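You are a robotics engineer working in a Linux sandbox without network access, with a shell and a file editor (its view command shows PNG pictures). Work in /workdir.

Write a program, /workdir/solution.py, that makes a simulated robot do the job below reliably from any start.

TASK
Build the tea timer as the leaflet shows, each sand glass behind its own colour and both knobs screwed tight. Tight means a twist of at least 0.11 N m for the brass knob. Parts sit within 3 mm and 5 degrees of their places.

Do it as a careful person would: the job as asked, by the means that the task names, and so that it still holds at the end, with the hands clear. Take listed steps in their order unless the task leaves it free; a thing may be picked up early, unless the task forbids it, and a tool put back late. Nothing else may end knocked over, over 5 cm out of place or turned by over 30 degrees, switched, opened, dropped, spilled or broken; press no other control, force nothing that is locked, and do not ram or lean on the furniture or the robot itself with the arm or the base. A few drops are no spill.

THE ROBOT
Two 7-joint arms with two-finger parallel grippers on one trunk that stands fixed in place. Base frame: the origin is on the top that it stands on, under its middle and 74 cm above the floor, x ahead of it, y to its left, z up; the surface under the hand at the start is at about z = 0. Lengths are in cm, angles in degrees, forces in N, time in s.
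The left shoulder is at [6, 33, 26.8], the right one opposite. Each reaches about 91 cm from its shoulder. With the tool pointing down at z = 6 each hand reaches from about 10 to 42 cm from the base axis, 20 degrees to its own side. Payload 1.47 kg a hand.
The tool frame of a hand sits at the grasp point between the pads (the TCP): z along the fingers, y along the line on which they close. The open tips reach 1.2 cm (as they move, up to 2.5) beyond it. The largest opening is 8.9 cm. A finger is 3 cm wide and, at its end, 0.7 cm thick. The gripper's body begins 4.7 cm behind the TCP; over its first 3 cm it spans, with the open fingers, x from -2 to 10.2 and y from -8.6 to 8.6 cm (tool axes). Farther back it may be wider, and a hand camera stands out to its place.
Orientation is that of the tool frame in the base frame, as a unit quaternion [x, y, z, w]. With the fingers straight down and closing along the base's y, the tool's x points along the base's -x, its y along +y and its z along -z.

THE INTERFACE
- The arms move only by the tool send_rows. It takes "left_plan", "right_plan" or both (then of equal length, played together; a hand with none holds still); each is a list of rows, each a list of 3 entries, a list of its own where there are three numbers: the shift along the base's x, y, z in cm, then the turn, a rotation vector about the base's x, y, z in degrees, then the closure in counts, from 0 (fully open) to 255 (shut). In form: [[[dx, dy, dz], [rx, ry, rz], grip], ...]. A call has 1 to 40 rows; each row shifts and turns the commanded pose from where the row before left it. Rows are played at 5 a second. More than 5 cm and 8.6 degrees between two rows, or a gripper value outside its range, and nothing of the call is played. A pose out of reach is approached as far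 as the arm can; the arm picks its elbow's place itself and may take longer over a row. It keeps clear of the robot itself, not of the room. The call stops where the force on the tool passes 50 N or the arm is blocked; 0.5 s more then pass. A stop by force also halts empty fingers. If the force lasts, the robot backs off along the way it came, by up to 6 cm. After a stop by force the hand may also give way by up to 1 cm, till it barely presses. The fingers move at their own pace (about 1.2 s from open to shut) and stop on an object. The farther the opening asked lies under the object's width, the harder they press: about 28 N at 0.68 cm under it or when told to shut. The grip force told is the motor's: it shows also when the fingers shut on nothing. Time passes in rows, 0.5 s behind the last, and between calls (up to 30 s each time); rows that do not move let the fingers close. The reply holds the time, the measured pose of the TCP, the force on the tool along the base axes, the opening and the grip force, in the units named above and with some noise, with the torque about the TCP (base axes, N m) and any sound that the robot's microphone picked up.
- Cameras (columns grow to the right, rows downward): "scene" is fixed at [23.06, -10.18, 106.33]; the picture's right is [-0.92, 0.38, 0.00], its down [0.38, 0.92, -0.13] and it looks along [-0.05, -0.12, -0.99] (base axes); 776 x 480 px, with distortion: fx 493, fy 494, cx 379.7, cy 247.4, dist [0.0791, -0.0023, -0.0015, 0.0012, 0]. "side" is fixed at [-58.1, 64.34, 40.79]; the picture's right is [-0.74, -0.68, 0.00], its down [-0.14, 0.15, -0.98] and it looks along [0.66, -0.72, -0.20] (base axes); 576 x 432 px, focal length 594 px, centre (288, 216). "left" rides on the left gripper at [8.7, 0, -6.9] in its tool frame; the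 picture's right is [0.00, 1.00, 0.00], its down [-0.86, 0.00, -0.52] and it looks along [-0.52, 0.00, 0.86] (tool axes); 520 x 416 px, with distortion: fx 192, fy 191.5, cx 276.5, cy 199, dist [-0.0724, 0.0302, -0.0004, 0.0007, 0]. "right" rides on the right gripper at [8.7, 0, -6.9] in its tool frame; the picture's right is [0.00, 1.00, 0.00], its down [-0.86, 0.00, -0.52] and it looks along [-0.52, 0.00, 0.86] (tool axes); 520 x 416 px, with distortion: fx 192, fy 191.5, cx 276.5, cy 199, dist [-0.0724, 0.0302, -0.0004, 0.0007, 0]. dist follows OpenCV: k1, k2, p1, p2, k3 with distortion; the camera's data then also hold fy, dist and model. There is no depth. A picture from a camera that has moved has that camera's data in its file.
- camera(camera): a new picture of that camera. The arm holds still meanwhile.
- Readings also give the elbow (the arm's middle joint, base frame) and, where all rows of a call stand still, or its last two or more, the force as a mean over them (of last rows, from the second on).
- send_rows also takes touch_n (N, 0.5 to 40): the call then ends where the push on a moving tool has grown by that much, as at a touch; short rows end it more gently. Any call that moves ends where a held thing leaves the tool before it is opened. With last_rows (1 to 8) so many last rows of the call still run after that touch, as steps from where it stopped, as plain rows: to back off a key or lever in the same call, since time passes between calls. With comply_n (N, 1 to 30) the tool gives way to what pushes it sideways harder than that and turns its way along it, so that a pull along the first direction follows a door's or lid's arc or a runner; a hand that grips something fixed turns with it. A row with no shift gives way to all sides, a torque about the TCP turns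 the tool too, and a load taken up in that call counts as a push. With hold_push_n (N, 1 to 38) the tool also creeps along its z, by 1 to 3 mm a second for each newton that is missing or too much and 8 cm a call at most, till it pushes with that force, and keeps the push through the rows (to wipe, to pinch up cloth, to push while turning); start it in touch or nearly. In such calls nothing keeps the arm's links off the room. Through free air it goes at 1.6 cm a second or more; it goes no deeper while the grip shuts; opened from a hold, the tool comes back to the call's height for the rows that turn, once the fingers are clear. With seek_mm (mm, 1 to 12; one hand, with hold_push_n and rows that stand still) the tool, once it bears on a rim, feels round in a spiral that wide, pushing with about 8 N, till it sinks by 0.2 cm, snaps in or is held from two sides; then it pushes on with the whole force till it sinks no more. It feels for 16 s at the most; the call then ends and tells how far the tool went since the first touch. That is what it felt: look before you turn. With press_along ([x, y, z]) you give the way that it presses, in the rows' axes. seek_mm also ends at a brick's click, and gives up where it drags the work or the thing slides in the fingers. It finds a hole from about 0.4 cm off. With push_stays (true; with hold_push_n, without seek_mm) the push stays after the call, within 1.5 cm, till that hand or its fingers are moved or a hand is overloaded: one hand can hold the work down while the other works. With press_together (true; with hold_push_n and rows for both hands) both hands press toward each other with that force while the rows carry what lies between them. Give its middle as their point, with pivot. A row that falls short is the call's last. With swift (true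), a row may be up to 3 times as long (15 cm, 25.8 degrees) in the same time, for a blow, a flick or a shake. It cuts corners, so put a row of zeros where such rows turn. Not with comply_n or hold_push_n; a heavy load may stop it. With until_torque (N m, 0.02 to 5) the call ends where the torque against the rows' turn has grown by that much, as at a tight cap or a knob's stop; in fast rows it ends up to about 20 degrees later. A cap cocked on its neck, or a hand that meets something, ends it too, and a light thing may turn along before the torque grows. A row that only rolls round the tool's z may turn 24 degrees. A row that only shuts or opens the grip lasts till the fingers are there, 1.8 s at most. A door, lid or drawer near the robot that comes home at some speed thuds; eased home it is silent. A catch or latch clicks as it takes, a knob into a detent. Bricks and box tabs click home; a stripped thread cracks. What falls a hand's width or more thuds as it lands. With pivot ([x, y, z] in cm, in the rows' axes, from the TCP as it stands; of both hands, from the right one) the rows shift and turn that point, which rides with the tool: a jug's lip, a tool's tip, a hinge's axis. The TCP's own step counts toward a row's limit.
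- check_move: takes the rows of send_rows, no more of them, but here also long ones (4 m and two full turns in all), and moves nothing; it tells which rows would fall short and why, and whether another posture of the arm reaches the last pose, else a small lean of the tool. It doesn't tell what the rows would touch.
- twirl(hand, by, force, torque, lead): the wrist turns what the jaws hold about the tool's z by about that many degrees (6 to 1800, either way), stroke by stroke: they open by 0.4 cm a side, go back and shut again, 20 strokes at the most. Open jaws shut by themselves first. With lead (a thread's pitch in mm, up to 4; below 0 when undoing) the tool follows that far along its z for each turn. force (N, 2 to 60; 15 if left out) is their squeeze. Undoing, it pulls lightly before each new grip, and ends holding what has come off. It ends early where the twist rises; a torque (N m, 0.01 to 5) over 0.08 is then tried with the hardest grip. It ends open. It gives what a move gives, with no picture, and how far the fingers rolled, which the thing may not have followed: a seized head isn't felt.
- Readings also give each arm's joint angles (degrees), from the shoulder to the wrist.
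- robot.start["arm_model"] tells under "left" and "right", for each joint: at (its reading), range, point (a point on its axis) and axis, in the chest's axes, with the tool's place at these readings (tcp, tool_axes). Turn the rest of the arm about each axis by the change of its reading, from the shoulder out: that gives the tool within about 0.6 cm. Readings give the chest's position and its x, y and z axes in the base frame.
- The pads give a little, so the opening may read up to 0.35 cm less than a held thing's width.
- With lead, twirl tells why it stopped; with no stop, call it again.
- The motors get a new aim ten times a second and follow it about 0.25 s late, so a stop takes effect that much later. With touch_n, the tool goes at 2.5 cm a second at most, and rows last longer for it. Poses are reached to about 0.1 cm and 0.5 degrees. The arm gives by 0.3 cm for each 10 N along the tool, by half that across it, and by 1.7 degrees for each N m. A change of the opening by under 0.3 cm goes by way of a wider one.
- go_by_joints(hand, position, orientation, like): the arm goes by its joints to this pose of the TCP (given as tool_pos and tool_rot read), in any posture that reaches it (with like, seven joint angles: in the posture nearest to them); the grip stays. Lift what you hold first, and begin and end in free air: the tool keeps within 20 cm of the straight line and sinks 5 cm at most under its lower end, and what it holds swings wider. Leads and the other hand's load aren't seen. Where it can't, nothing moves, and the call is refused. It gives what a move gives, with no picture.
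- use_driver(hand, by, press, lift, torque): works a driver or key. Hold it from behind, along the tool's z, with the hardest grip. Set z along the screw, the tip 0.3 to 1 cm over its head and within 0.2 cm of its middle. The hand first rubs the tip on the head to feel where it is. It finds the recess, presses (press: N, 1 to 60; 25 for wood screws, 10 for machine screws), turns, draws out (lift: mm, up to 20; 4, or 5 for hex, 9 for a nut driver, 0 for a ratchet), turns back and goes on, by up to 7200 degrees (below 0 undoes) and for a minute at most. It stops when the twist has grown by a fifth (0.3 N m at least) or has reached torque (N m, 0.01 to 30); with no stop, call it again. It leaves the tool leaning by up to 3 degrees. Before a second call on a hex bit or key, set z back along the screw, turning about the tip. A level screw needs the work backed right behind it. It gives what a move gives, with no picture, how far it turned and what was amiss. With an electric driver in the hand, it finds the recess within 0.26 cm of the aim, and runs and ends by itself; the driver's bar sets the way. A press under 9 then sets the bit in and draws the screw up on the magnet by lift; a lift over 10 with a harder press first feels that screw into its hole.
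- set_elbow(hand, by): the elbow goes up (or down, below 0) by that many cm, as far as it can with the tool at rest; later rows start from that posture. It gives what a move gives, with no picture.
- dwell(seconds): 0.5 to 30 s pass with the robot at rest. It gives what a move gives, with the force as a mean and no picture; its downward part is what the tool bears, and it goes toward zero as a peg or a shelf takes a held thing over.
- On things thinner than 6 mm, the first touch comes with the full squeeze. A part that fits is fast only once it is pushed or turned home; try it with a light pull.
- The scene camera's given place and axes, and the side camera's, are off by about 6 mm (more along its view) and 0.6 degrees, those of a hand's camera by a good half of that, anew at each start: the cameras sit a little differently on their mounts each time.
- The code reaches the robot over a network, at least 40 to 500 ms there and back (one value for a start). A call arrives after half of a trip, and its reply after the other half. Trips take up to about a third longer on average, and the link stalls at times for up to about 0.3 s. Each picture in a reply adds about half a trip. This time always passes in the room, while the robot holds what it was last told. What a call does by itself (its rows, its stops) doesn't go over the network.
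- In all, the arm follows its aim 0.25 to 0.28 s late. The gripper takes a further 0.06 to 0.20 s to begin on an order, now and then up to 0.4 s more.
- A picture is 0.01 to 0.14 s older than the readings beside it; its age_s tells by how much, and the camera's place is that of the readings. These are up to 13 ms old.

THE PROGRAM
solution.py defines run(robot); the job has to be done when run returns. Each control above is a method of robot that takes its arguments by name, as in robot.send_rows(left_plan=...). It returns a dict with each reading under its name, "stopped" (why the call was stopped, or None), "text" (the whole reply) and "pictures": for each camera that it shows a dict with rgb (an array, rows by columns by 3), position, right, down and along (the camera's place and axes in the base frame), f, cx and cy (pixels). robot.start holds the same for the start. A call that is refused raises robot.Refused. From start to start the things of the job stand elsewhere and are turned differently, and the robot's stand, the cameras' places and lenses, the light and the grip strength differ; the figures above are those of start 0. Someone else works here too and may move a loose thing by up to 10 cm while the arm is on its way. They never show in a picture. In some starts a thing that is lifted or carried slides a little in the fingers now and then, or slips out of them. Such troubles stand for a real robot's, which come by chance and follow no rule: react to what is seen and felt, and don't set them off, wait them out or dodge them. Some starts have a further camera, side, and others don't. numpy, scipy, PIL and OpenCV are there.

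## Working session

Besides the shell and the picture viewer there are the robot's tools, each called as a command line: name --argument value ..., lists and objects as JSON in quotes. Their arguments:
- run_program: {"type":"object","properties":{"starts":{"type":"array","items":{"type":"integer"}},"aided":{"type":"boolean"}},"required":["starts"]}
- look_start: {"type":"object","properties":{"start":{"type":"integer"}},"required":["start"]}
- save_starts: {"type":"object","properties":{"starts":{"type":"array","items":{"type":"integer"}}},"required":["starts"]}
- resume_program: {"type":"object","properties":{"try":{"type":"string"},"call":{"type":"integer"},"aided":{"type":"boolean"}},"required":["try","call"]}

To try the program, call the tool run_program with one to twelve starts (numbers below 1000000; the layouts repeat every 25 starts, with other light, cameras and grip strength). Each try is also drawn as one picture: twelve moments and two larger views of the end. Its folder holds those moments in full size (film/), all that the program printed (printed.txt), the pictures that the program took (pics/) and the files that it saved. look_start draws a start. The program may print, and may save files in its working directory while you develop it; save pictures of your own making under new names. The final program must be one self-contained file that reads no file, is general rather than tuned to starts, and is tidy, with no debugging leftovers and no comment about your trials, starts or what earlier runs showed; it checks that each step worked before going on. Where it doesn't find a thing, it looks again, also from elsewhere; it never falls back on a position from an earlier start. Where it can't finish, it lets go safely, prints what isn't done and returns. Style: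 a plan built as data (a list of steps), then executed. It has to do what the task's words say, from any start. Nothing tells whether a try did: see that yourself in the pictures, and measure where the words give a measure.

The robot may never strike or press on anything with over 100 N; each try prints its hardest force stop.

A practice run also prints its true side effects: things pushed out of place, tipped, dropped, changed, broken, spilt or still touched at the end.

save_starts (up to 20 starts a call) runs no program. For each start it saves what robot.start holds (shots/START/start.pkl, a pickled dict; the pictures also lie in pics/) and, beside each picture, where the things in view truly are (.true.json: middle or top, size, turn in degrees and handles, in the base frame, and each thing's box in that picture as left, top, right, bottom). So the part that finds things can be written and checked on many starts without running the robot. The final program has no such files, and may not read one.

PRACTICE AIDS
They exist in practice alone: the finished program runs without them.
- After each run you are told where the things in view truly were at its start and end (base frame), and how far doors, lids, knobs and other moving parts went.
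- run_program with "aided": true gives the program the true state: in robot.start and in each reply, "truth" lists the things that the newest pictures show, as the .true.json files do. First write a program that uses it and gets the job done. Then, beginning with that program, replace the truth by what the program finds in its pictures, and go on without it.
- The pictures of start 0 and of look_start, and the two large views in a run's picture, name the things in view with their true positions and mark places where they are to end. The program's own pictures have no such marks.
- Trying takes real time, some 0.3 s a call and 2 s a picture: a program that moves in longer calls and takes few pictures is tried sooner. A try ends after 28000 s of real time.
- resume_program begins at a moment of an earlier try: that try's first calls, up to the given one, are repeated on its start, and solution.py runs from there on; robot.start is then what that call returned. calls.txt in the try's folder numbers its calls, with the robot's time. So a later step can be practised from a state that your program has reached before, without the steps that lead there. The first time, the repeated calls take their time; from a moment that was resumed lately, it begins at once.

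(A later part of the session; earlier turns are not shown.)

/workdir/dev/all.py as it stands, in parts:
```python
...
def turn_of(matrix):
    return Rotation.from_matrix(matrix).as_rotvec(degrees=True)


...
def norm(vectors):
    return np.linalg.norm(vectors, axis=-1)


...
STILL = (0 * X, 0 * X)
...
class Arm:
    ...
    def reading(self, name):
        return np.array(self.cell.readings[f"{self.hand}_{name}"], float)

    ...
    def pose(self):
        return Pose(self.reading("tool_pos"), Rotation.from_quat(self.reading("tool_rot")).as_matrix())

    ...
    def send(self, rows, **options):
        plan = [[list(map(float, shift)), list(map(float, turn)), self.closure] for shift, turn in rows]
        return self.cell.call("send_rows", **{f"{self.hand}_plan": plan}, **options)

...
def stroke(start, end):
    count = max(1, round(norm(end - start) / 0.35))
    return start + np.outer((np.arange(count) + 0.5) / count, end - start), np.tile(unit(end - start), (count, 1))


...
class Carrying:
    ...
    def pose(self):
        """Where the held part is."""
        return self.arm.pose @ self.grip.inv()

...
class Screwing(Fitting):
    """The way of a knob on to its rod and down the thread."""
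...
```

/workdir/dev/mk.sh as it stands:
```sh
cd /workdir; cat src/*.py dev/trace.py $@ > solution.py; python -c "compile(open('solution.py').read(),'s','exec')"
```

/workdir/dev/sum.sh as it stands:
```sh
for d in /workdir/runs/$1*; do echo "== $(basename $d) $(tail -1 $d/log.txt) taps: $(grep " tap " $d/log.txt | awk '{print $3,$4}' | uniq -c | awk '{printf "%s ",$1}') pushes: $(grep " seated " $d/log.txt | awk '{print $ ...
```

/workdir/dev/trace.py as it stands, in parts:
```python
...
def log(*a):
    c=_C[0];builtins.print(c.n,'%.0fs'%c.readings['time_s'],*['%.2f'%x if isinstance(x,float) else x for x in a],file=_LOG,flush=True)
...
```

run_program --starts '[250,251,252,253,254,255,256,257,258,259,260,261]'

```text
start 250: the program ran to its end; ended at 870 s after 487 calls; force stops 0; side effects: none; picture: runs/041_start250/film.png
truly, at the start (base frame, cm): timer base middle [22.0, -17.9, 6.3], turned -36.0 degrees; green sand glass middle [19.4, 1.7, 6.0], turned 177.0 degrees; red sand glass middle [27.7, 6.8, 6.0], turned 177.0 degrees; yellow sand glass middle [20.0, 12.7, 6.0], turned 177.0 degrees; top bar middle [23.3, -42.9, 2.5], turned -96.0 degrees; spindle middle [35.9, -38.1, 5.2], turned 174.0 degrees; spindle middle [34.6, -50.1, 5.2], turned 174.0 degrees; brass knob middle [30.1, -32.8, 1.9], turned -131.0 degrees; brass knob middle [28.5, -44.9, 1.9], turned 156.0 degrees; tea timer leaflet middle [53.8, -14.3, 13.3], turned -90.0 degrees; spindle board middle [29.3, -43.5, 1.5], turned -96.0 degrees; sand glass board middle [23.2, 7.0, 0.9], turned -93.0 degrees
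truly, at the end (base frame, cm): timer base middle [21.9, -17.6, 6.3], turned -33.0 degrees; green sand glass middle [18.9, -15.0, 6.5], turned 129.0 degrees; red sand glass middle [22.2, -17.1, 6.5], turned -157.0 degrees; yellow sand glass middle [25.5, -19.3, 6.5], turned 144.0 degrees; top bar middle [22.2, -17.2, 11.2], turned -33.0 degrees; spindle middle [15.6, -12.9, 6.5], turned -113.0 degrees; spindle middle [28.8, -21.5, 6.5], turned -84.0 degrees; brass knob middle [15.6, -12.8, 12.6], turned -117.0 degrees; brass knob middle [28.9, -21.4, 12.6], turned -76.0 degrees; spindle board middle [29.3, -43.5, 1.5], turned -96.0 degrees
All steps are done.

start 251: the program ran to its end; ended at 918 s after 514 calls; force stops 0; side effects: none; picture: runs/041_start251/film.png
truly, at the start (base frame, cm): timer base middle [22.5, -18.1, 6.3], turned -37.0 degrees; green sand glass middle [20.7, 2.6, 6.0], turned 175.0 degrees; red sand glass middle [29.2, 7.4, 6.0], turned 175.0 degrees; yellow sand glass middle [21.7, 13.5, 6.0], turned 175.0 degrees; top bar middle [22.3, -44.9, 2.5], turned -82.0 degrees; spindle middle [33.4, -37.3, 5.2], turned -172.0 degrees; spindle middle [35.0, -49.2, 5.2], turned -172.0 degrees; brass knob middle [26.9, -37.6, 1.9], turned 104.0 degrees; brass knob middle [28.8, -52.9, 1.9], turned 51.0 degrees; tea timer leaflet middle [53.5, -18.7, 13.3], turned -86.0 degrees; sand glass board middle [24.7, 7.8, 0.9], turned -95.0 degrees
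truly, at the end (base frame, cm): timer base middle [21.7, -18.6, 6.3], turned -45.0 degrees; green sand glass middle [19.3, -15.4, 6.5], turned 175.0 degrees; red sand glass middle [22.2, -18.2, 6.5], turned -110.0 degrees; yellow sand glass middle [24.9, -21.0, 6.5], turned 70.0 degrees; top bar middle [22.1, -18.2, 11.2], turned -45.0 degrees; spindle middle [27.7, -23.8, 6.5], turned -127.0 degrees; spindle middle [16.5, -12.6, 6.5], turned 34.0 degrees; brass knob middle [16.5, -12.6, 12.6], turned 106.0 degrees; brass knob middle [27.7, -23.8, 12.6], turned 126.0 degrees; spindle board middle [28.3, -44.1, 1.5], turned -82.0 degrees
All steps are done.

start 252: the program ran to its end; ended at 1093 s after 573 calls; force stops 0; side effects: none; picture: runs/041_start252/film.png
truly, at the start (base frame, cm): timer base middle [20.3, 21.7, 6.3], turned 82.0 degrees; green sand glass middle [11.4, 44.2, 6.0], turned 176.0 degrees; red sand glass middle [19.8, 49.1, 6.0], turned 176.0 degrees; yellow sand glass middle [12.2, 55.1, 6.0], turned 176.0 degrees; top bar middle [10.0, -1.5, 2.5], turned -90.0 degrees; spindle middle [22.0, 4.5, 5.2], turned 180.0 degrees; spindle middle [22.0, -7.5, 5.2], turned 180.0 degrees; brass knob middle [16.5, 2.0, 1.9], turned 180.0 degrees; brass knob middle [14.3, -15.1, 1.0], turned -159.0 degrees; tea timer leaflet middle [38.9, 27.9, 13.3], turned -90.0 degrees; sand glass board middle [15.3, 49.4, 0.9], turned -94.0 degrees; spindle board middle [16.0, -1.5, 1.5], turned -90.0 degrees
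truly, at the end (base frame, cm): timer base middle [20.1, 21.8, 6.3], turned 83.0 degrees; green sand glass middle [19.1, 18.0, 6.5], turned 124.0 degrees; red sand glass middle [19.6, 21.9, 6.5], turned 94.0 degrees; yellow sand glass middle [20.0, 25.8, 6.5], turned 94.0 degrees; top bar middle [19.5, 21.9, 11.2], turned -97.0 degrees; spindle middle [18.6, 14.0, 6.5], turned 172.0 degrees; spindle middle [20.5, 29.7, 6.5], turned -141.0 degrees; brass knob middle [20.4, 29.7, 12.6], turned -125.0 degrees; brass knob middle [18.6, 14.1, 12.6], turned 164.0 degrees; sand glass board middle [15.3, 49.4, 0.9], turned -94.0 degrees; tea timer leaflet middle [38.9, 27.9, 13.3], turned -90.0 degrees
All steps are done.

start 253: the program ran to its end; ended at 1208 s after 647 calls; force stops 0; side effects: none; picture: runs/041_start253/film.png
truly, at the start (base frame, cm): timer base middle [18.1, -12.8, 6.3], turned 91.0 degrees; green sand glass middle [28.3, 8.5, 6.0], turned 177.0 degrees; red sand glass middle [36.5, 13.6, 6.0], turned 177.0 degrees; yellow sand glass middle [28.7, 19.5, 6.0], turned 177.0 degrees; top bar middle [23.6, -38.7, 2.5], turned -91.0 degrees; spindle middle [35.7, -32.8, 5.2], turned 179.0 degrees; spindle middle [35.5, -44.8, 5.2], turned 179.0 degrees; brass knob middle [36.8, -16.4, 1.0], turned 137.0 degrees; brass knob middle [30.0, -42.3, 1.9], turned 179.0 degrees; tea timer leaflet middle [52.7, -22.1, 13.3], turned -97.0 degrees; sand glass board middle [32.0, 13.8, 0.9], turned -93.0 degrees
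truly, at the end (base frame, cm): timer base middle [18.1, -12.9, 6.3], turned 91.0 degrees; green sand glass middle [17.5, -16.9, 6.5], turned -137.0 degrees; red sand glass middle [17.5, -12.9, 6.5], turned -107.0 degrees; yellow sand glass middle [17.4, -8.9, 6.5], turned 134.0 degrees; top bar middle [17.5, -12.8, 11.2], turned 91.0 degrees; spindle middle [17.5, -20.8, 6.5], turned 179.0 degrees; spindle middle [17.4, -5.0, 6.5], turned -132.0 degrees; brass knob middle [17.6, -20.8, 12.6], turned 3.0 degrees; brass knob middle [17.3, -5.0, 12.6], turned -179.0 degrees; spindle board middle [29.6, -38.8, 1.5], turned -91.0 degrees; sand glass board middle [32.0, 13.8, 0.9], turned -93.0 degrees
All steps are done.

start 254: the program ran to its end; ended at 1153 s after 646 calls; force stops 0; side effects: none; picture: runs/041_start254/film.png
truly, at the start (base frame, cm): timer base middle [23.0, -23.9, 6.3], turned 179.0 degrees; green sand glass middle [17.8, -9.6, 6.0], turned -158.0 degrees; red sand glass middle [23.1, -1.5, 6.0], turned -158.0 degrees; yellow sand glass middle [13.6, 0.5, 6.0], turned -158.0 degrees; top bar middle [18.8, -41.9, 2.5], turned -89.0 degrees; spindle middle [30.7, -35.7, 5.2], turned -179.0 degrees; spindle middle [30.9, -47.7, 5.2], turned -179.0 degrees; brass knob middle [25.3, -38.3, 1.9], turned -179.0 degrees; brass knob middle [29.9, -61.9, 1.0], turned -170.0 degrees; tea timer leaflet middle [49.8, -32.4, 13.3], turned -84.0 degrees; sand glass board middle [18.9, -3.2, 0.9], turned -68.0 degrees
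truly, at the end (base frame, cm): timer base middle [22.9, -24.0, 6.3], turned 178.0 degrees; green sand glass middle [26.9, -24.7, 6.5], turned -174.0 degrees; red sand glass middle [22.9, -24.5, 6.5], turned -148.0 degrees; yellow sand glass middle [18.9, -24.4, 6.5], turned -160.0 degrees; top bar middle [23.0, -24.6, 11.2], turned -2.0 degrees; spindle middle [30.8, -24.8, 6.5], turned 173.0 degrees; spindle middle [15.1, -24.3, 6.5], turned 137.0 degrees; brass knob middle [15.0, -24.3, 12.6], turned -111.0 degrees; brass knob middle [30.8, -24.8, 12.6], turned -110.0 degrees; spindle board middle [24.8, -41.8, 1.5], turned -89.0 degrees; tea timer leaflet middle [49.8, -32.4, 13.3], turned -84.0 degrees
All steps are done.

start 255: the program ran to its end; ended at 1087 s after 513 calls; force stops 0; side effects: none; picture: runs/041_start255/film.png
truly, at the start (base frame, cm): timer base middle [22.8, -22.3, 6.3], turned 115.0 degrees; green sand glass middle [15.4, -2.2, 6.0], turned -176.0 degrees; red sand glass middle [23.0, 3.9, 6.0], turned -176.0 degrees; yellow sand glass middle [14.6, 8.8, 6.0], turned -176.0 degrees; top bar middle [16.7, -48.9, 2.5], turned -105.0 degrees; spindle middle [29.9, -46.3, 5.2], turned 165.0 degrees; spindle middle [26.7, -57.8, 5.2], turned 165.0 degrees; brass knob middle [24.9, -43.7, 1.9], turned 144.0 degrees; brass knob middle [20.5, -56.9, 1.9], turned -82.0 degrees; tea timer leaflet middle [51.2, -19.0, 13.3], turned -87.0 degrees; sand glass board middle [18.5, 3.6, 0.9], turned -86.0 degrees; spindle board middle [22.5, -50.5, 1.5], turned -105.0 degrees
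truly, at the end (base frame, cm): timer base middle [22.7, -22.6, 6.3], turned 115.0 degrees; green sand glass middle [23.8, -26.4, 6.5], turned 179.0 degrees; red sand glass middle [22.2, -22.9, 6.5], turned -106.0 degrees; yellow sand glass middle [20.5, -19.2, 6.5], turned -118.0 degrees; top bar middle [22.1, -22.8, 11.2], turned 115.0 degrees; spindle middle [25.4, -30.0, 6.5], turned 87.0 degrees; spindle middle [18.8, -15.7, 6.5], turned -157.0 degrees; brass knob middle [25.5, -30.0, 12.6], turned 152.0 degrees; brass knob middle [18.8, -15.7, 12.6], turned 90.0 degrees; spindle board middle [22.5, -50.5, 1.5], turned -106.0 degrees
All steps are done.

start 256: the program ran to its end; ended at 977 s after 515 calls; force stops 0; side effects: none; picture: runs/041_start256/film.png
truly, at the start (base frame, cm): timer base middle [25.8, -17.8, 6.3], turned -50.0 degrees; green sand glass middle [24.4, 0.5, 6.0], turned -174.0 degrees; red sand glass middle [31.9, 6.8, 6.0], turned -174.0 degrees; yellow sand glass middle [23.3, 11.5, 6.0], turned -174.0 degrees; top bar middle [18.7, -41.5, 2.5], turned -94.0 degrees; spindle middle [31.1, -36.3, 5.2], turned 176.0 degrees; spindle middle [30.3, -48.3, 5.2], turned 176.0 degrees; brass knob middle [26.4, -39.5, 1.9], turned 144.0 degrees; brass knob middle [26.5, -44.4, 1.9], turned 84.0 degrees; tea timer leaflet middle [50.0, -13.1, 13.3], turned -93.0 degrees; sand glass board middle [27.4, 6.4, 0.9], turned -84.0 degrees
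truly, at the end (base frame, cm): timer base middle [25.8, -17.8, 6.3], turned -51.0 degrees; green sand glass middle [23.6, -14.4, 6.5], turned 165.0 degrees; red sand glass middle [26.2, -17.4, 6.5], turned 135.0 degrees; yellow sand glass middle [28.7, -20.5, 6.5], turned 150.0 degrees; top bar middle [26.2, -17.4, 11.2], turned -51.0 degrees; spindle middle [21.1, -11.3, 6.5], turned -118.0 degrees; spindle middle [31.2, -23.5, 6.5], turned -107.0 degrees; brass knob middle [21.2, -11.3, 12.6], turned -133.0 degrees; brass knob middle [31.2, -23.5, 12.6], turned 97.0 degrees; spindle board middle [24.7, -41.9, 1.5], turned -94.0 degrees
All steps are done.

start 257: the program ran to its end; ended at 1112 s after 524 calls; force stops 0; side effects: none; picture: runs/041_start257/film.png
truly, at the start (base frame, cm): timer base middle [20.8, 7.3, 6.3], turned -166.0 degrees; green sand glass middle [20.1, 23.1, 6.0], turned 165.0 degrees; red sand glass middle [29.3, 26.4, 6.0], turned 165.0 degrees; yellow sand glass middle [22.9, 33.7, 6.0], turned 165.0 degrees; top bar middle [22.2, -24.4, 2.5], turned -101.0 degrees; spindle middle [35.2, -20.8, 5.2], turned 169.0 degrees; spindle middle [32.9, -32.6, 5.2], turned 169.0 degrees; brass knob middle [30.4, -20.4, 1.9], turned -141.0 degrees; brass knob middle [30.2, -26.8, 1.9], turned -111.0 degrees; tea timer leaflet middle [54.4, 5.9, 13.3], turned -95.0 degrees; sand glass board middle [24.9, 27.5, 0.9], turned -105.0 degrees; spindle board middle [28.1, -25.5, 1.5], turned -101.0 degrees
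truly, at the end (base frame, cm): timer base middle [20.8, 7.2, 6.3], turned -166.0 degrees; green sand glass middle [24.8, 7.6, 6.5], turned 179.0 degrees; red sand glass middle [21.0, 6.7, 6.5], turned 133.0 degrees; yellow sand glass middle [17.1, 5.7, 6.5], turned -166.0 degrees; top bar middle [20.9, 6.7, 11.2], turned -166.0 degrees; spindle middle [13.2, 4.7, 6.5], turned -94.0 degrees; spindle middle [28.6, 8.6, 6.5], turned -52.0 degrees; brass knob middle [28.6, 8.6, 12.6], turned -154.0 degrees; brass knob middle [13.3, 4.7, 12.6], turned 26.0 degrees; spindle board middle [28.1, -25.5, 1.5], turned -101.0 degrees
All steps are done.

start 258: the program ran to its end; ended at 859 s after 487 calls; force stops 0; side effects: none; picture: runs/041_start258/film.png
truly, at the start (base frame, cm): timer base middle [21.3, -18.1, 6.3], turned 152.0 degrees; green sand glass middle [22.7, 0.4, 6.0], turned 179.0 degrees; red sand glass middle [30.8, 5.9, 6.0], turned 179.0 degrees; yellow sand glass middle [22.8, 11.4, 6.0], turned 179.0 degrees; top bar middle [22.0, -46.8, 2.5], turned -81.0 degrees; spindle middle [33.0, -39.1, 5.2], turned -171.0 degrees; spindle middle [34.8, -50.9, 5.2], turned -171.0 degrees; brass knob middle [25.3, -36.3, 1.9], turned -134.0 degrees; brass knob middle [29.0, -49.3, 1.9], turned -171.0 degrees; tea timer leaflet middle [54.8, -26.6, 13.3], turned -87.0 degrees; sand glass board middle [26.3, 5.9, 0.9], turned -91.0 degrees
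truly, at the end (base frame, cm): timer base middle [20.8, -19.3, 6.3], turned 148.0 degrees; green sand glass middle [23.9, -21.9, 6.5], turned 178.0 degrees; red sand glass middle [20.5, -19.7, 6.5], turned 90.0 degrees; yellow sand glass middle [17.1, -17.7, 6.5], turned -121.0 degrees; top bar middle [20.5, -19.8, 11.2], turned -32.0 degrees; spindle middle [27.2, -23.9, 6.5], turned -110.0 degrees; spindle middle [13.8, -15.6, 6.5], turned 10.0 degrees; brass knob middle [27.2, -24.0, 12.6], turned -151.0 degrees; brass knob middle [13.8, -15.6, 12.6], turned -146.0 degrees; spindle board middle [27.9, -45.9, 1.5], turned -81.0 degrees
All steps are done.

start 259: the program ran to its end; ended at 1035 s after 577 calls; force stops 0; side effects: none; picture: runs/041_start259/film.png
truly, at the start (base frame, cm): timer base middle [27.9, -21.5, 6.3], turned 157.0 degrees; green sand glass middle [23.9, 0.0, 6.0], turned -179.0 degrees; red sand glass middle [31.8, 5.6, 6.0], turned -179.0 degrees; yellow sand glass middle [23.8, 11.0, 6.0], turned -179.0 degrees; top bar middle [21.3, -42.9, 2.5], turned -89.0 degrees; spindle middle [33.2, -36.7, 5.2], turned -179.0 degrees; spindle middle [33.3, -48.7, 5.2], turned -179.0 degrees; brass knob middle [27.8, -36.3, 1.9], turned -94.0 degrees; brass knob middle [29.3, -45.9, 1.9], turned -78.0 degrees; tea timer leaflet middle [53.4, -24.8, 13.3], turned -95.0 degrees; sand glass board middle [27.4, 5.6, 0.9], turned -89.0 degrees; spindle board middle [27.3, -42.8, 1.5], turned -89.0 degrees
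truly, at the end (base frame, cm): timer base middle [27.8, -21.6, 6.3], turned 151.0 degrees; green sand glass middle [31.0, -24.0, 6.5], turned 137.0 degrees; red sand glass middle [27.5, -22.2, 6.5], turned 122.0 degrees; yellow sand glass middle [24.0, -20.2, 6.5], turned -179.0 degrees; top bar middle [27.5, -22.1, 11.2], turned -29.0 degrees; spindle middle [34.4, -25.9, 6.5], turned -148.0 degrees; spindle middle [20.5, -18.3, 6.5], turned -113.0 degrees; brass knob middle [34.4, -26.0, 12.6], turned -77.0 degrees; brass knob middle [20.6, -18.3, 12.6], turned 29.0 degrees; spindle board middle [27.2, -42.8, 1.5], turned -89.0 degrees
All steps are done.

start 260: the program ran to its end; ended at 1018 s after 549 calls; force stops 0; side effects: none; picture: runs/041_start260/film.png
truly, at the start (base frame, cm): timer base middle [18.5, -18.0, 6.3], turned -140.0 degrees; green sand glass middle [23.4, -0.4, 6.0], turned -160.0 degrees; red sand glass middle [29.1, 7.5, 6.0], turned -160.0 degrees; yellow sand glass middle [19.7, 9.9, 6.0], turned -160.0 degrees; top bar middle [18.6, -39.6, 2.5], turned -90.0 degrees; spindle middle [30.6, -33.7, 5.2], turned 180.0 degrees; spindle middle [30.5, -45.7, 5.2], turned 180.0 degrees; brass knob middle [25.1, -36.2, 1.9], turned 180.0 degrees; brass knob middle [28.7, -53.5, 1.0], turned 94.0 degrees; tea timer leaflet middle [51.8, -25.8, 13.3], turned -99.0 degrees; sand glass board middle [24.8, 5.9, 0.9], turned -70.0 degrees; spindle board middle [24.6, -39.7, 1.5], turned -90.0 degrees
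truly, at the end (base frame, cm): timer base middle [18.5, -18.2, 6.3], turned -142.0 degrees; green sand glass middle [22.0, -16.2, 6.5], turned -152.0 degrees; red sand glass middle [18.9, -18.7, 6.5], turned -167.0 degrees; yellow sand glass middle [15.7, -21.2, 6.5], turned -122.0 degrees; top bar middle [18.8, -18.7, 11.2], turned 38.0 degrees; spindle middle [25.1, -13.9, 6.5], turned -122.0 degrees; spindle middle [12.6, -23.6, 6.5], turned 98.0 degrees; brass knob middle [25.1, -13.9, 12.6], turned -138.0 degrees; brass knob middle [12.6, -23.6, 12.6], turned 106.0 degrees; spindle board middle [24.6, -39.7, 1.5], turned -90.0 degrees
All steps are done.

start 261: the program ran to its end; ended at 1032 s after 574 calls; force stops 0; side effects: none; picture: runs/041_start261/film.png
truly, at the start (base frame, cm): timer base middle [21.1, 1.7, 6.3], turned 88.0 degrees; green sand glass middle [20.2, 18.3, 6.0], turned 177.0 degrees; red sand glass middle [28.5, 23.3, 6.0], turned 177.0 degrees; yellow sand glass middle [20.8, 29.3, 6.0], turned 177.0 degrees; top bar middle [19.4, -23.8, 2.5], turned -92.0 degrees; spindle middle [31.6, -18.3, 5.2], turned 178.0 degrees; spindle middle [31.1, -30.3, 5.2], turned 178.0 degrees; brass knob middle [26.7, -22.6, 1.9], turned -75.0 degrees; brass knob middle [26.7, -27.4, 1.9], turned 166.0 degrees; tea timer leaflet middle [52.5, -3.1, 13.3], turned -77.0 degrees; spindle board middle [25.4, -24.0, 1.5], turned -92.0 degrees; sand glass board middle [24.0, 23.6, 0.9], turned -93.0 degrees
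truly, at the end (base frame, cm): timer base middle [21.0, 1.5, 6.3], turned 89.0 degrees; green sand glass middle [20.3, -2.5, 6.5], turned -178.0 degrees; red sand glass middle [20.3, 1.5, 6.5], turned -125.0 degrees; yellow sand glass middle [20.4, 5.5, 6.5], turned 101.0 degrees; top bar middle [20.4, 1.6, 11.2], turned -92.0 degrees; spindle middle [20.5, 9.4, 6.5], turned -170.0 degrees; spindle middle [20.2, -6.4, 6.5], turned -91.0 degrees; brass knob middle [20.2, -6.4, 12.6], turned 30.0 degrees; brass knob middle [20.5, 9.4, 12.6], turned -163.0 degrees; spindle board middle [25.3, -24.1, 1.5], turned -93.0 degrees
All steps are done.
```

```bash
cd /workdir; sh dev/sum.sh 041 10 | grep -v truth | cut -c1-130
```

```text
== 041_start250 487 870s end taps: 1 1 1 1 1 1 1 1  pushes: 1 1 1 5 2 3 
487 870s PRINT All steps are done.
== 041_start251 514 918s end taps: 1 1 1 1 1 1 16 2  pushes: 1 1 1 1 2 4 
514 918s PRINT All steps are done.
== 041_start252 571 1093s end taps: 4 1 4 1 1 2 1 6  pushes: 1 1 1 2 1 2 
571 1093s PRINT All steps are done.
== 041_start253 646 1208s end taps: 1 2 3 1 1 2 1 2  pushes: 1 1 1 6 9 17 
336 518s TROUBLE the top bar doesn't go all the way down
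375 580s TROUBLE the first knob isn't where it should be
390 599s find first knob True [0.91 0.96] [ 40.32 -12.74   0.  ] 0.00 
646 1208s PRINT All steps are done.
== 041_start254 644 1153s end taps: 1 1 2 1 1 1 1 9  pushes: 1 1 1 1 1 1 
264 406s TROUBLE the first knob isn't where it should be
279 423s find first knob True [0.91 0.92] [ 29.55 -56.74   0.  ] 0.00 
318 478s send_rows ['stopped in row 7 (right hand): the held thing left the tool; the commanded pose is now the measured one']
318 478s TROUBLE the right arm's move ended early: stopped in row 7 (right hand): the held thing left the tool; the commanded pose
333 495s find first knob True [0.9  0.93] [ 29.55 -55.81   0.  ] 0.00 
644 1153s PRINT All steps are done.
== 041_start255 513 1087s end taps: 1 1 1 1 2 3 1 1  pushes: 1 1 1 2 1 1 
36 52s find second spindle False
513 1087s PRINT All steps are done.
== 041_start256 515 976s end taps: 1 2 1 1 1 1 3 1  pushes: 1 1 1 1 1 1 
256 388s TROUBLE the first knob isn't where it should be
271 406s find first knob True [0.81 0.92] [ 19.98 -40.55   0.9 ] 0.00 
515 976s PRINT All steps are done.
== 041_start257 524 1112s end taps: 1 5 1 1 1 1 2 1  pushes: 1 1 1 3 1 6 
524 1112s PRINT All steps are done.
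== 041_start258 487 859s end taps: 1 2 1 1 2 1 4 3  pushes: 1 1 1 1 4 4 
487 859s PRINT All steps are done.
== 041_start259 577 1035s end taps: 1 8 4 1 3 1 4 1  pushes: 1 1 1 1 8 11 
577 1035s PRINT All steps are done.
== 041_start260 549 1018s end taps: 1 2 5 1 1 3 4 1  pushes: 1 1 1 3 5 2 
549 1018s PRINT All steps are done.
== 041_start261 574 1032s end taps: 1 1 1 1 2 1 1 9  pushes: 1 1 1 12 1 7 
574 1032s PRINT All steps are done.
```

View /workdir/runs/041_start253/film.png

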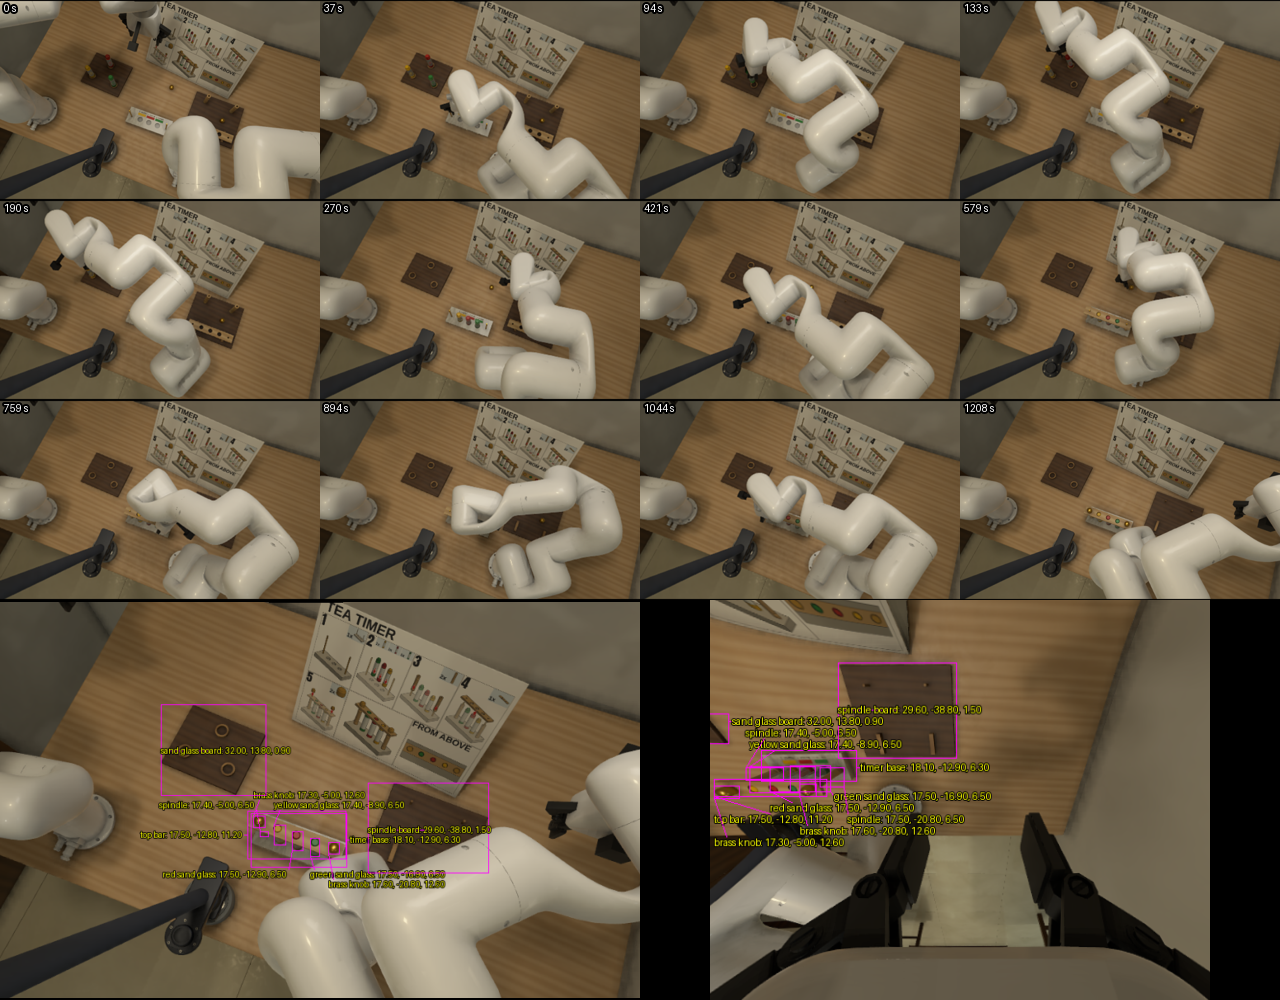

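```bash
cd /workdir && for d in runs/041*; do echo -n "${d: -3}: "; grep " tight " $d/log.txt | awk '{printf "%s/%s/%s ",$6,$7,substr($8,1,1)}'; echo; done; grep -h "JOINTS\|REFUSED\|heard" runs/041*/log.txt | cut -c1-170; ls runs/041_start253/film
```

```text
250: 10/1/T 11/2/T 10/1/T 11/2/F 
251: 10/1/T 11/2/T 10/1/T 11/2/T 
252: 10/1/T 11/2/F 10/1/T 11/2/T 
253: 10/1/T 11/2/T 10/1/T 11/2/T 
254: 10/1/T 11/2/T 15/1/T 16/2/F 
255: 10/1/T 11/2/T 10/1/T 11/2/T 
256: 10/1/T 11/2/T 10/1/T 11/2/F 
257: 10/1/T 11/2/F 10/1/T 11/2/F 
258: 10/1/T 11/2/T 10/1/T 11/2/F 
259: 10/1/T 11/2/T 10/1/T 11/2/T 
260: 10/1/T 11/2/T 16/1/T 17/2/F 
261: 10/1/T 11/2/T 10/1/T 11/2/T 
258 405s REFUSED go_by_joints it found no way there; nothing moved (array([ 44.,  26.,  38.,  76., 164., -83., -84.]), array([ 82., -28., -47., 122., 159., -79., -86.]))
283 445s JOINTS left [ 76.  -9. -41.  99.  93. -89. -90.] [ 83.   3. -45.  94.  19. -90. -89.] [ 69.   2. -31.  94.  19. -90. -90.] [38.17 16.16 84.39]
298 467s REFUSED go_by_joints it found no way there; nothing moved (array([  99.,   29.,  -42.,   74., -161.,  -85.,  -32.]), array([ -13.,  -26.,   45.,  122., -162.,  -
433 673s REFUSED go_by_joints it found no way there; nothing moved (array([ -8.,  20.,  52.,  88., 164., -80.,  16.]), array([107., -24., -43., 122., 163., -77., -35.]))
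386 569s REFUSED go_by_joints it found no way there; nothing moved (array([  98.,   -1., -107.,  128.,    9.,   86.,  -89.]), array([ 83., -35., -48., 125.,   1.,  92., -
386 569s REFUSED go_by_joints it found no way there; nothing moved (array([  98.,   -1., -107.,  128.,    9.,   86.,  -89.]), array([ 90., -18., -78., 127.,   5.,  89., -
00_0s.png
01_37s.png
02_94s.png
03_133s.png
04_190s.png
05_270s.png
06_421s.png
07_579s.png
08_759s.png
09_894s.png
10_1044s.png
11_1208s.png
```

```bash
cd /workdir && cat > dev/exp17.py <<'P'
_turn=Screwing.turn
def _t(s,stroke,torque,step=8.5):
    if torque<0.1: return _turn(s,stroke,torque,step)
    arm=s.arm;axis=(s.cell.places['base']@s.seat).p
    def tw(): return arm.reading('moment')[2]+np.cross((arm.pose.p-axis)/100,arm.reading('contact_force'))[2]
    def many(n):
        o=[tw()]
        for _ in range(n-1): arm.send([STILL]);o.append(tw())
        return np.array(o)
    r=_turn(s,stroke,torque,step);turned=norm(turn_of(arm.pose.r@stroke[0].r.T))
    m=many(6);log('TWIST',s.name,torque,r,'turned %.0f'%turned,'first %.3f mean %.3f'%(m[0],m.mean()),m,'grip',arm.reading('grip_force'),'lean %.0f'%(180-arm.pose.tilt),arm.reading('contact_force'))
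    return r
Screwing.turn=_t
P
sh dev/mk.sh dev/exp17.py
```

```text
(no output)
```

run_program --starts '[262,263,264,265,266,267,268,269,270,271,272,273]'

```text
start 262: the program ran to its end; ended at 1118 s after 682 calls; force stops 0; side effects: none; picture: runs/042_start262/film.png
truly, at the start (base frame, cm): timer base middle [19.4, -1.4, 6.3], turned -75.0 degrees; green sand glass middle [27.5, 18.9, 6.0], turned -174.0 degrees; red sand glass middle [35.0, 25.2, 6.0], turned -174.0 degrees; yellow sand glass middle [26.5, 29.9, 6.0], turned -174.0 degrees; top bar middle [26.2, -28.5, 2.5], turned -75.0 degrees; spindle middle [36.2, -19.6, 5.2], turned -165.0 degrees; spindle middle [39.3, -31.2, 5.2], turned -165.0 degrees; brass knob middle [31.6, -23.4, 1.9], turned -165.0 degrees; brass knob middle [34.1, -28.8, 1.9], turned 30.0 degrees; tea timer leaflet middle [60.6, -9.7, 13.3], turned -90.0 degrees; spindle board middle [32.0, -26.9, 1.5], turned -75.0 degrees; sand glass board middle [30.5, 24.8, 0.9], turned -84.0 degrees
truly, at the end (base frame, cm): timer base middle [19.1, -1.3, 6.3], turned -76.0 degrees; green sand glass middle [18.7, 2.6, 6.5], turned -142.0 degrees; red sand glass middle [19.7, -1.3, 6.5], turned -97.0 degrees; yellow sand glass middle [20.7, -5.1, 6.5], turned 176.0 degrees; top bar middle [19.7, -1.2, 11.2], turned -76.0 degrees; spindle middle [17.8, 6.4, 6.5], turned 135.0 degrees; spindle middle [21.6, -8.9, 6.5], turned -151.0 degrees; brass knob middle [21.6, -8.9, 12.6], turned -134.0 degrees; brass knob middle [17.8, 6.5, 12.6], turned 59.0 degrees; sand glass board middle [30.5, 24.8, 0.9], turned -84.0 degrees; spindle board middle [32.0, -26.9, 1.5], turned -75.0 degrees
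All steps are done.

start 263: the program ran to its end; ended at 981 s after 527 calls; force stops 0; side effects: none; picture: runs/042_start263/film.png
truly, at the start (base frame, cm): timer base middle [17.3, -13.3, 6.3], turned 89.0 degrees; green sand glass middle [18.1, 5.2, 6.0], turned -172.0 degrees; red sand glass middle [25.3, 11.8, 6.0], turned -172.0 degrees; yellow sand glass middle [16.6, 16.1, 6.0], turned -172.0 degrees; top bar middle [18.0, -38.7, 2.5], turned -94.0 degrees; spindle middle [30.4, -33.5, 5.2], turned 176.0 degrees; spindle middle [29.6, -45.5, 5.2], turned 176.0 degrees; brass knob middle [23.5, -37.4, 1.9], turned 6.0 degrees; brass knob middle [24.1, -45.6, 1.9], turned 146.0 degrees; tea timer leaflet middle [49.5, -23.6, 13.3], turned -90.0 degrees
truly, at the end (base frame, cm): timer base middle [17.1, -13.5, 6.3], turned 88.0 degrees; green sand glass middle [16.3, -17.5, 6.5], turned -144.0 degrees; red sand glass middle [16.5, -13.5, 6.5], turned -129.0 degrees; yellow sand glass middle [16.6, -9.4, 6.5], turned 126.0 degrees; top bar middle [16.5, -13.4, 11.2], turned 88.0 degrees; spindle middle [16.2, -21.3, 6.5], turned -169.0 degrees; spindle middle [16.7, -5.5, 6.5], turned -111.0 degrees; brass knob middle [16.2, -21.3, 12.6], turned -155.0 degrees; brass knob middle [16.8, -5.5, 12.6], turned -117.0 degrees; spindle board middle [24.0, -39.1, 1.5], turned -94.0 degrees
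All steps are done.

start 264: the program ran to its end; ended at 1318 s after 698 calls; force stops 0; side effects: none; picture: runs/042_start264/film.png
truly, at the start (base frame, cm): timer base middle [17.6, -19.6, 6.3], turned 169.0 degrees; green sand glass middle [24.1, 1.1, 6.0], turned -162.0 degrees; red sand glass middle [30.1, 8.7, 6.0], turned -162.0 degrees; yellow sand glass middle [20.8, 11.5, 6.0], turned -162.0 degrees; top bar middle [21.0, -44.5, 2.5], turned -95.0 degrees; spindle middle [33.5, -39.5, 5.2], turned 175.0 degrees; spindle middle [32.5, -51.5, 5.2], turned 175.0 degrees; brass knob middle [29.2, -34.8, 1.9], turned -162.0 degrees; brass knob middle [28.6, -45.2, 1.9], turned 44.0 degrees; tea timer leaflet middle [52.3, -14.6, 13.3], turned -100.0 degrees; spindle board middle [27.0, -45.0, 1.5], turned -95.0 degrees; sand glass board middle [25.8, 7.4, 0.9], turned -72.0 degrees
truly, at the end (base frame, cm): timer base middle [17.5, -19.7, 6.3], turned 167.0 degrees; green sand glass middle [21.3, -21.2, 6.5], turned 136.0 degrees; red sand glass middle [17.4, -20.2, 6.5], turned -116.0 degrees; yellow sand glass middle [13.5, -19.4, 6.5], turned -145.0 degrees; top bar middle [17.4, -20.3, 11.2], turned -14.0 degrees; spindle middle [25.1, -22.1, 6.5], turned -172.0 degrees; spindle middle [9.7, -18.4, 6.5], turned -58.0 degrees; brass knob middle [9.7, -18.4, 12.6], turned -120.0 degrees; brass knob middle [25.1, -22.1, 12.6], turned 50.0 degrees; spindle board middle [27.0, -45.0, 1.5], turned -95.0 degrees
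All steps are done.

start 265: the program ran to its end; ended at 1075 s after 552 calls; force stops 0; side effects: none; picture: runs/042_start265/film.png
truly, at the start (base frame, cm): timer base middle [20.7, -15.8, 6.3], turned 148.0 degrees; green sand glass middle [21.3, 0.4, 6.0], turned -178.0 degrees; red sand glass middle [29.1, 6.2, 6.0], turned -178.0 degrees; yellow sand glass middle [20.9, 11.4, 6.0], turned -178.0 degrees; top bar middle [20.6, -47.9, 2.5], turned -59.0 degrees; spindle middle [27.8, -36.6, 5.2], turned -149.0 degrees; spindle middle [34.0, -46.9, 5.2], turned -149.0 degrees; brass knob middle [27.1, -27.1, 1.0], turned -134.0 degrees; brass knob middle [28.0, -47.6, 1.9], turned -149.0 degrees; tea timer leaflet middle [53.2, -6.1, 13.3], turned -96.0 degrees; sand glass board middle [24.6, 6.0, 0.9], turned -88.0 degrees; spindle board middle [25.7, -44.9, 1.5], turned -59.0 degrees
truly, at the end (base frame, cm): timer base middle [20.5, -16.0, 6.3], turned 147.0 degrees; green sand glass middle [23.5, -18.7, 6.5], turned 134.0 degrees; red sand glass middle [20.2, -16.6, 6.5], turned -150.0 degrees; yellow sand glass middle [16.8, -14.4, 6.5], turned -166.0 degrees; top bar middle [20.2, -16.5, 11.2], turned -33.0 degrees; spindle middle [26.8, -20.8, 6.5], turned -79.0 degrees; spindle middle [13.5, -12.3, 6.5], turned -35.0 degrees; brass knob middle [26.8, -20.8, 12.6], turned -118.0 degrees; brass knob middle [13.5, -12.3, 12.6], turned -126.0 degrees; spindle board middle [25.7, -44.9, 1.5], turned -59.0 degrees
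All steps are done.

start 266: the program ran to its end; ended at 918 s after 497 calls; force stops 0; side effects: none; picture: runs/042_start266/film.png
truly, at the start (base frame, cm): timer base middle [21.3, -17.0, 6.3], turned 162.0 degrees; green sand glass middle [20.2, 1.7, 6.0], turned -175.0 degrees; red sand glass middle [27.6, 7.9, 6.0], turned -175.0 degrees; yellow sand glass middle [19.1, 12.6, 6.0], turned -175.0 degrees; top bar middle [20.0, -41.6, 2.5], turned -108.0 degrees; spindle middle [33.2, -39.7, 5.2], turned 162.0 degrees; spindle middle [29.5, -51.1, 5.2], turned 162.0 degrees; brass knob middle [21.6, -26.9, 1.0], turned 142.0 degrees; brass knob middle [25.0, -47.0, 1.9], turned 162.0 degrees; tea timer leaflet middle [51.6, -25.0, 13.3], turned -85.0 degrees; sand glass board middle [23.1, 7.5, 0.9], turned -85.0 degrees
truly, at the end (base frame, cm): timer base middle [21.4, -18.0, 6.3], turned 167.0 degrees; green sand glass middle [25.1, -19.5, 6.5], turned 142.0 degrees; red sand glass middle [21.2, -18.6, 6.5], turned 142.0 degrees; yellow sand glass middle [17.3, -17.7, 6.5], turned -128.0 degrees; top bar middle [21.2, -18.6, 11.2], turned -13.0 degrees; spindle middle [29.0, -20.3, 6.5], turned -137.0 degrees; spindle middle [13.5, -16.7, 6.5], turned -77.0 degrees; brass knob middle [28.9, -20.4, 12.6], turned 115.0 degrees; brass knob middle [13.5, -16.8, 12.6], turned -120.0 degrees; spindle board middle [25.7, -43.5, 1.5], turned -108.0 degrees
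All steps are done.

start 267: the program ran to its end; ended at 1008 s after 545 calls; force stops 0; side effects: none; picture: runs/042_start267/film.png
truly, at the start (base frame, cm): timer base middle [29.2, -20.3, 6.3], turned 152.0 degrees; green sand glass middle [17.9, 5.2, 6.0], turned 150.0 degrees; red sand glass middle [27.6, 6.0, 6.0], turned 150.0 degrees; yellow sand glass middle [23.4, 14.7, 6.0], turned 150.0 degrees; top bar middle [21.6, -44.3, 2.5], turned -86.0 degrees; spindle middle [33.2, -37.5, 5.2], turned -176.0 degrees; spindle middle [34.0, -49.5, 5.2], turned -176.0 degrees; brass knob middle [27.8, -40.4, 1.9], turned -176.0 degrees; brass knob middle [26.8, -53.4, 1.9], turned -45.0 degrees; tea timer leaflet middle [54.5, -19.9, 13.3], turned -86.0 degrees; sand glass board middle [23.7, 8.2, 0.9], turned -120.0 degrees
truly, at the end (base frame, cm): timer base middle [28.9, -20.7, 6.3], turned 152.0 degrees; green sand glass middle [32.1, -23.1, 6.5], turned 77.0 degrees; red sand glass middle [28.6, -21.2, 6.5], turned 107.0 degrees; yellow sand glass middle [25.0, -19.3, 6.5], turned 108.0 degrees; top bar middle [28.6, -21.2, 11.2], turned -28.0 degrees; spindle middle [35.6, -24.8, 6.5], turned -83.0 degrees; spindle middle [21.6, -17.5, 6.5], turned -101.0 degrees; brass knob middle [35.6, -24.9, 12.6], turned -67.0 degrees; brass knob middle [21.6, -17.5, 12.6], turned 41.0 degrees; spindle board middle [27.5, -43.9, 1.5], turned -86.0 degrees
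All steps are done.

start 268: the program ran to its end; ended at 961 s after 508 calls; force stops 0; side effects: none; picture: runs/042_start268/film.png
truly, at the start (base frame, cm): timer base middle [21.2, 1.9, 6.3], turned -103.0 degrees; green sand glass middle [18.9, 22.9, 6.0], turned 152.0 degrees; red sand glass middle [28.6, 23.9, 6.0], turned 152.0 degrees; yellow sand glass middle [24.1, 32.5, 6.0], turned 152.0 degrees; top bar middle [19.6, -24.0, 2.5], turned -90.0 degrees; spindle middle [31.5, -17.9, 5.2], turned -180.0 degrees; spindle middle [31.6, -29.9, 5.2], turned -180.0 degrees; brass knob middle [26.8, -15.0, 1.9], turned 119.0 degrees; brass knob middle [26.1, -27.4, 1.9], turned -180.0 degrees; tea timer leaflet middle [49.6, -5.5, 13.3], turned -93.0 degrees; spindle board middle [25.6, -23.9, 1.5], turned -90.0 degrees; sand glass board middle [24.6, 26.0, 0.9], turned -118.0 degrees
truly, at the end (base frame, cm): timer base middle [21.2, 1.9, 6.3], turned -103.0 degrees; green sand glass middle [22.7, 5.7, 6.5], turned 79.0 degrees; red sand glass middle [21.8, 1.8, 6.5], turned 109.0 degrees; yellow sand glass middle [20.8, -2.1, 6.5], turned 64.0 degrees; top bar middle [21.7, 1.8, 11.2], turned -103.0 degrees; spindle middle [23.5, 9.5, 6.5], turned -159.0 degrees; spindle middle [20.0, -6.0, 6.5], turned -132.0 degrees; brass knob middle [23.5, 9.5, 12.6], turned 108.0 degrees; brass knob middle [20.0, -6.0, 12.6], turned -146.0 degrees; spindle board middle [25.6, -24.0, 1.5], turned -90.0 degrees
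All steps are done.

start 269: the program ran to its end; ended at 1071 s after 643 calls; force stops 0; side effects: none; picture: runs/042_start269/film.png
truly, at the start (base frame, cm): timer base middle [20.0, 4.0, 6.3], turned -149.0 degrees; green sand glass middle [20.9, 22.3, 6.0], turned 174.0 degrees; red sand glass middle [29.5, 26.9, 6.0], turned 174.0 degrees; yellow sand glass middle [22.1, 33.2, 6.0], turned 174.0 degrees; top bar middle [21.3, -21.2, 2.5], turned -107.0 degrees; spindle middle [34.6, -19.1, 5.2], turned 163.0 degrees; spindle middle [31.0, -30.5, 5.2], turned 163.0 degrees; brass knob middle [29.1, -18.4, 1.9], turned 59.0 degrees; brass knob middle [29.0, -24.4, 1.9], turned 80.0 degrees; tea timer leaflet middle [54.8, -3.3, 13.3], turned -93.0 degrees; spindle board middle [27.1, -23.0, 1.5], turned -107.0 degrees; sand glass board middle [25.0, 27.4, 0.9], turned -96.0 degrees
truly, at the end (base frame, cm): timer base middle [20.1, 3.8, 6.3], turned -147.0 degrees; green sand glass middle [23.8, 5.5, 6.5], turned 116.0 degrees; red sand glass middle [20.4, 3.4, 6.5], turned 72.0 degrees; yellow sand glass middle [17.0, 1.2, 6.5], turned -172.0 degrees; top bar middle [20.4, 3.3, 11.2], turned -147.0 degrees; spindle middle [27.0, 7.6, 6.5], turned -154.0 degrees; spindle middle [13.7, -1.0, 6.5], turned -150.0 degrees; brass knob middle [13.8, -1.0, 12.6], turned 54.0 degrees; brass knob middle [27.1, 7.6, 12.6], turned 175.0 degrees; spindle board middle [27.1, -23.0, 1.5], turned -107.0 degrees
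All steps are done.

start 270: the program ran to its end; ended at 1186 s after 634 calls; force stops 0; side effects: none; picture: runs/042_start270/film.png
truly, at the start (base frame, cm): timer base middle [22.9, -13.0, 6.3], turned -65.0 degrees; green sand glass middle [25.5, 6.6, 6.0], turned 166.0 degrees; red sand glass middle [34.6, 10.1, 6.0], turned 166.0 degrees; yellow sand glass middle [28.2, 17.3, 6.0], turned 166.0 degrees; top bar middle [25.0, -36.5, 2.5], turned -90.0 degrees; spindle middle [37.0, -30.5, 5.2], turned -180.0 degrees; spindle middle [37.0, -42.5, 5.2], turned -180.0 degrees; brass knob middle [32.4, -35.0, 1.9], turned 86.0 degrees; brass knob middle [34.4, -48.7, 1.0], turned 114.0 degrees; tea timer leaflet middle [52.4, -21.7, 13.3], turned -90.0 degrees; spindle board middle [31.0, -36.5, 1.5], turned -90.0 degrees; sand glass board middle [30.2, 11.1, 0.9], turned -104.0 degrees
truly, at the end (base frame, cm): timer base middle [22.3, -13.4, 6.3], turned -69.0 degrees; green sand glass middle [21.5, -9.5, 6.5], turned 126.0 degrees; red sand glass middle [22.9, -13.2, 6.5], turned 112.0 degrees; yellow sand glass middle [24.2, -16.9, 6.5], turned 82.0 degrees; top bar middle [22.8, -13.2, 11.2], turned -69.0 degrees; spindle middle [25.6, -20.6, 6.5], turned -151.0 degrees; spindle middle [20.0, -5.8, 6.5], turned -80.0 degrees; brass knob middle [20.0, -5.8, 12.6], turned 94.0 degrees; brass knob middle [25.7, -20.5, 12.6], turned -168.0 degrees; spindle board middle [30.9, -36.5, 1.5], turned -90.0 degrees
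All steps are done.

start 271: the program ran to its end; ended at 1122 s after 558 calls; force stops 0; side effects: none; picture: runs/042_start271/film.png
truly, at the start (base frame, cm): timer base middle [23.4, -19.7, 6.3], turned -14.0 degrees; green sand glass middle [22.6, 3.2, 6.0], turned 170.0 degrees; red sand glass middle [31.4, 7.3, 6.0], turned 170.0 degrees; yellow sand glass middle [24.4, 14.0, 6.0], turned 170.0 degrees; top bar middle [22.3, -47.0, 2.5], turned -78.0 degrees; spindle middle [32.9, -38.7, 5.2], turned -168.0 degrees; spindle middle [35.3, -50.4, 5.2], turned -168.0 degrees; brass knob middle [25.9, -41.2, 1.9], turned 149.0 degrees; brass knob middle [29.4, -49.1, 1.9], turned -168.0 degrees; sand glass board middle [26.9, 8.0, 0.9], turned -100.0 degrees; tea timer leaflet middle [55.1, -25.8, 13.3], turned -94.0 degrees
truly, at the end (base frame, cm): timer base middle [23.6, -20.1, 6.3], turned -13.0 degrees; green sand glass middle [19.8, -18.6, 6.5], turned 172.0 degrees; red sand glass middle [23.7, -19.5, 6.5], turned 101.0 degrees; yellow sand glass middle [27.6, -20.3, 6.5], turned 128.0 degrees; top bar middle [23.8, -19.5, 11.2], turned -13.0 degrees; spindle middle [16.1, -17.8, 6.5], turned -163.0 degrees; spindle middle [31.4, -21.3, 6.5], turned -61.0 degrees; brass knob middle [16.0, -17.8, 12.6], turned -58.0 degrees; brass knob middle [31.4, -21.2, 12.6], turned -149.0 degrees; spindle board middle [28.2, -45.8, 1.5], turned -78.0 degrees
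All steps are done.

start 272: the program ran to its end; ended at 992 s after 534 calls; force stops 0; side effects: none; picture: runs/042_start272/film.png
truly, at the start (base frame, cm): timer base middle [19.3, 2.7, 6.3], turned 70.0 degrees; green sand glass middle [23.9, 21.4, 6.0], turned -165.0 degrees; red sand glass middle [30.2, 28.8, 6.0], turned -165.0 degrees; yellow sand glass middle [21.0, 32.0, 6.0], turned -165.0 degrees; top bar middle [23.1, -25.6, 2.5], turned -86.0 degrees; spindle middle [34.7, -18.8, 5.2], turned -176.0 degrees; spindle middle [35.6, -30.7, 5.2], turned -176.0 degrees; brass knob middle [29.4, -21.7, 1.9], turned -176.0 degrees; brass knob middle [31.8, -32.1, 1.9], turned -151.0 degrees; tea timer leaflet middle [53.1, -9.0, 13.3], turned -95.0 degrees; spindle board middle [29.1, -25.2, 1.5], turned -86.0 degrees; sand glass board middle [25.8, 27.6, 0.9], turned -75.0 degrees
truly, at the end (base frame, cm): timer base middle [19.3, 2.5, 6.3], turned 69.0 degrees; green sand glass middle [17.3, -1.0, 6.5], turned 174.0 degrees; red sand glass middle [18.8, 2.7, 6.5], turned -51.0 degrees; yellow sand glass middle [20.1, 6.4, 6.5], turned 100.0 degrees; top bar middle [18.7, 2.7, 11.2], turned -111.0 degrees; spindle middle [15.9, -4.7, 6.5], turned 163.0 degrees; spindle middle [21.5, 10.1, 6.5], turned -136.0 degrees; brass knob middle [21.5, 10.1, 12.6], turned -90.0 degrees; brass knob middle [15.9, -4.7, 12.6], turned -52.0 degrees; spindle board middle [29.1, -25.2, 1.5], turned -86.0 degrees; sand glass board middle [25.8, 27.6, 0.9], turned -75.0 degrees
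All steps are done.

start 273: the program ran to its end; ended at 882 s after 528 calls; force stops 0; side effects: none; picture: runs/042_start273/film.png
truly, at the start (base frame, cm): timer base middle [21.1, -17.6, 6.3], turned -47.0 degrees; green sand glass middle [20.3, 2.9, 6.0], turned 180.0 degrees; red sand glass middle [28.4, 8.4, 6.0], turned 180.0 degrees; yellow sand glass middle [20.4, 13.9, 6.0], turned 180.0 degrees; top bar middle [20.2, -40.4, 2.5], turned -90.0 degrees; spindle middle [32.1, -34.4, 5.2], turned -180.0 degrees; spindle middle [32.2, -46.4, 5.2], turned -180.0 degrees; brass knob middle [26.6, -36.9, 1.9], turned -180.0 degrees; brass knob middle [26.2, -53.4, 1.0], turned -5.0 degrees; tea timer leaflet middle [50.6, -17.5, 13.3], turned -100.0 degrees; sand glass board middle [23.9, 8.4, 0.9], turned -90.0 degrees
truly, at the end (base frame, cm): timer base middle [21.3, -17.2, 6.3], turned -45.0 degrees; green sand glass middle [18.8, -14.0, 6.5], turned -166.0 degrees; red sand glass middle [21.7, -16.8, 6.5], turned 103.0 degrees; yellow sand glass middle [24.5, -19.6, 6.5], turned 152.0 degrees; top bar middle [21.7, -16.9, 11.2], turned -45.0 degrees; spindle middle [16.1, -11.1, 6.5], turned 180.0 degrees; spindle middle [27.3, -22.4, 6.5], turned -103.0 degrees; brass knob middle [16.1, -11.2, 12.6], turned -177.0 degrees; brass knob middle [27.2, -22.4, 12.6], turned 27.0 degrees; spindle board middle [26.2, -40.4, 1.5], turned -90.0 degrees
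All steps are done.
```

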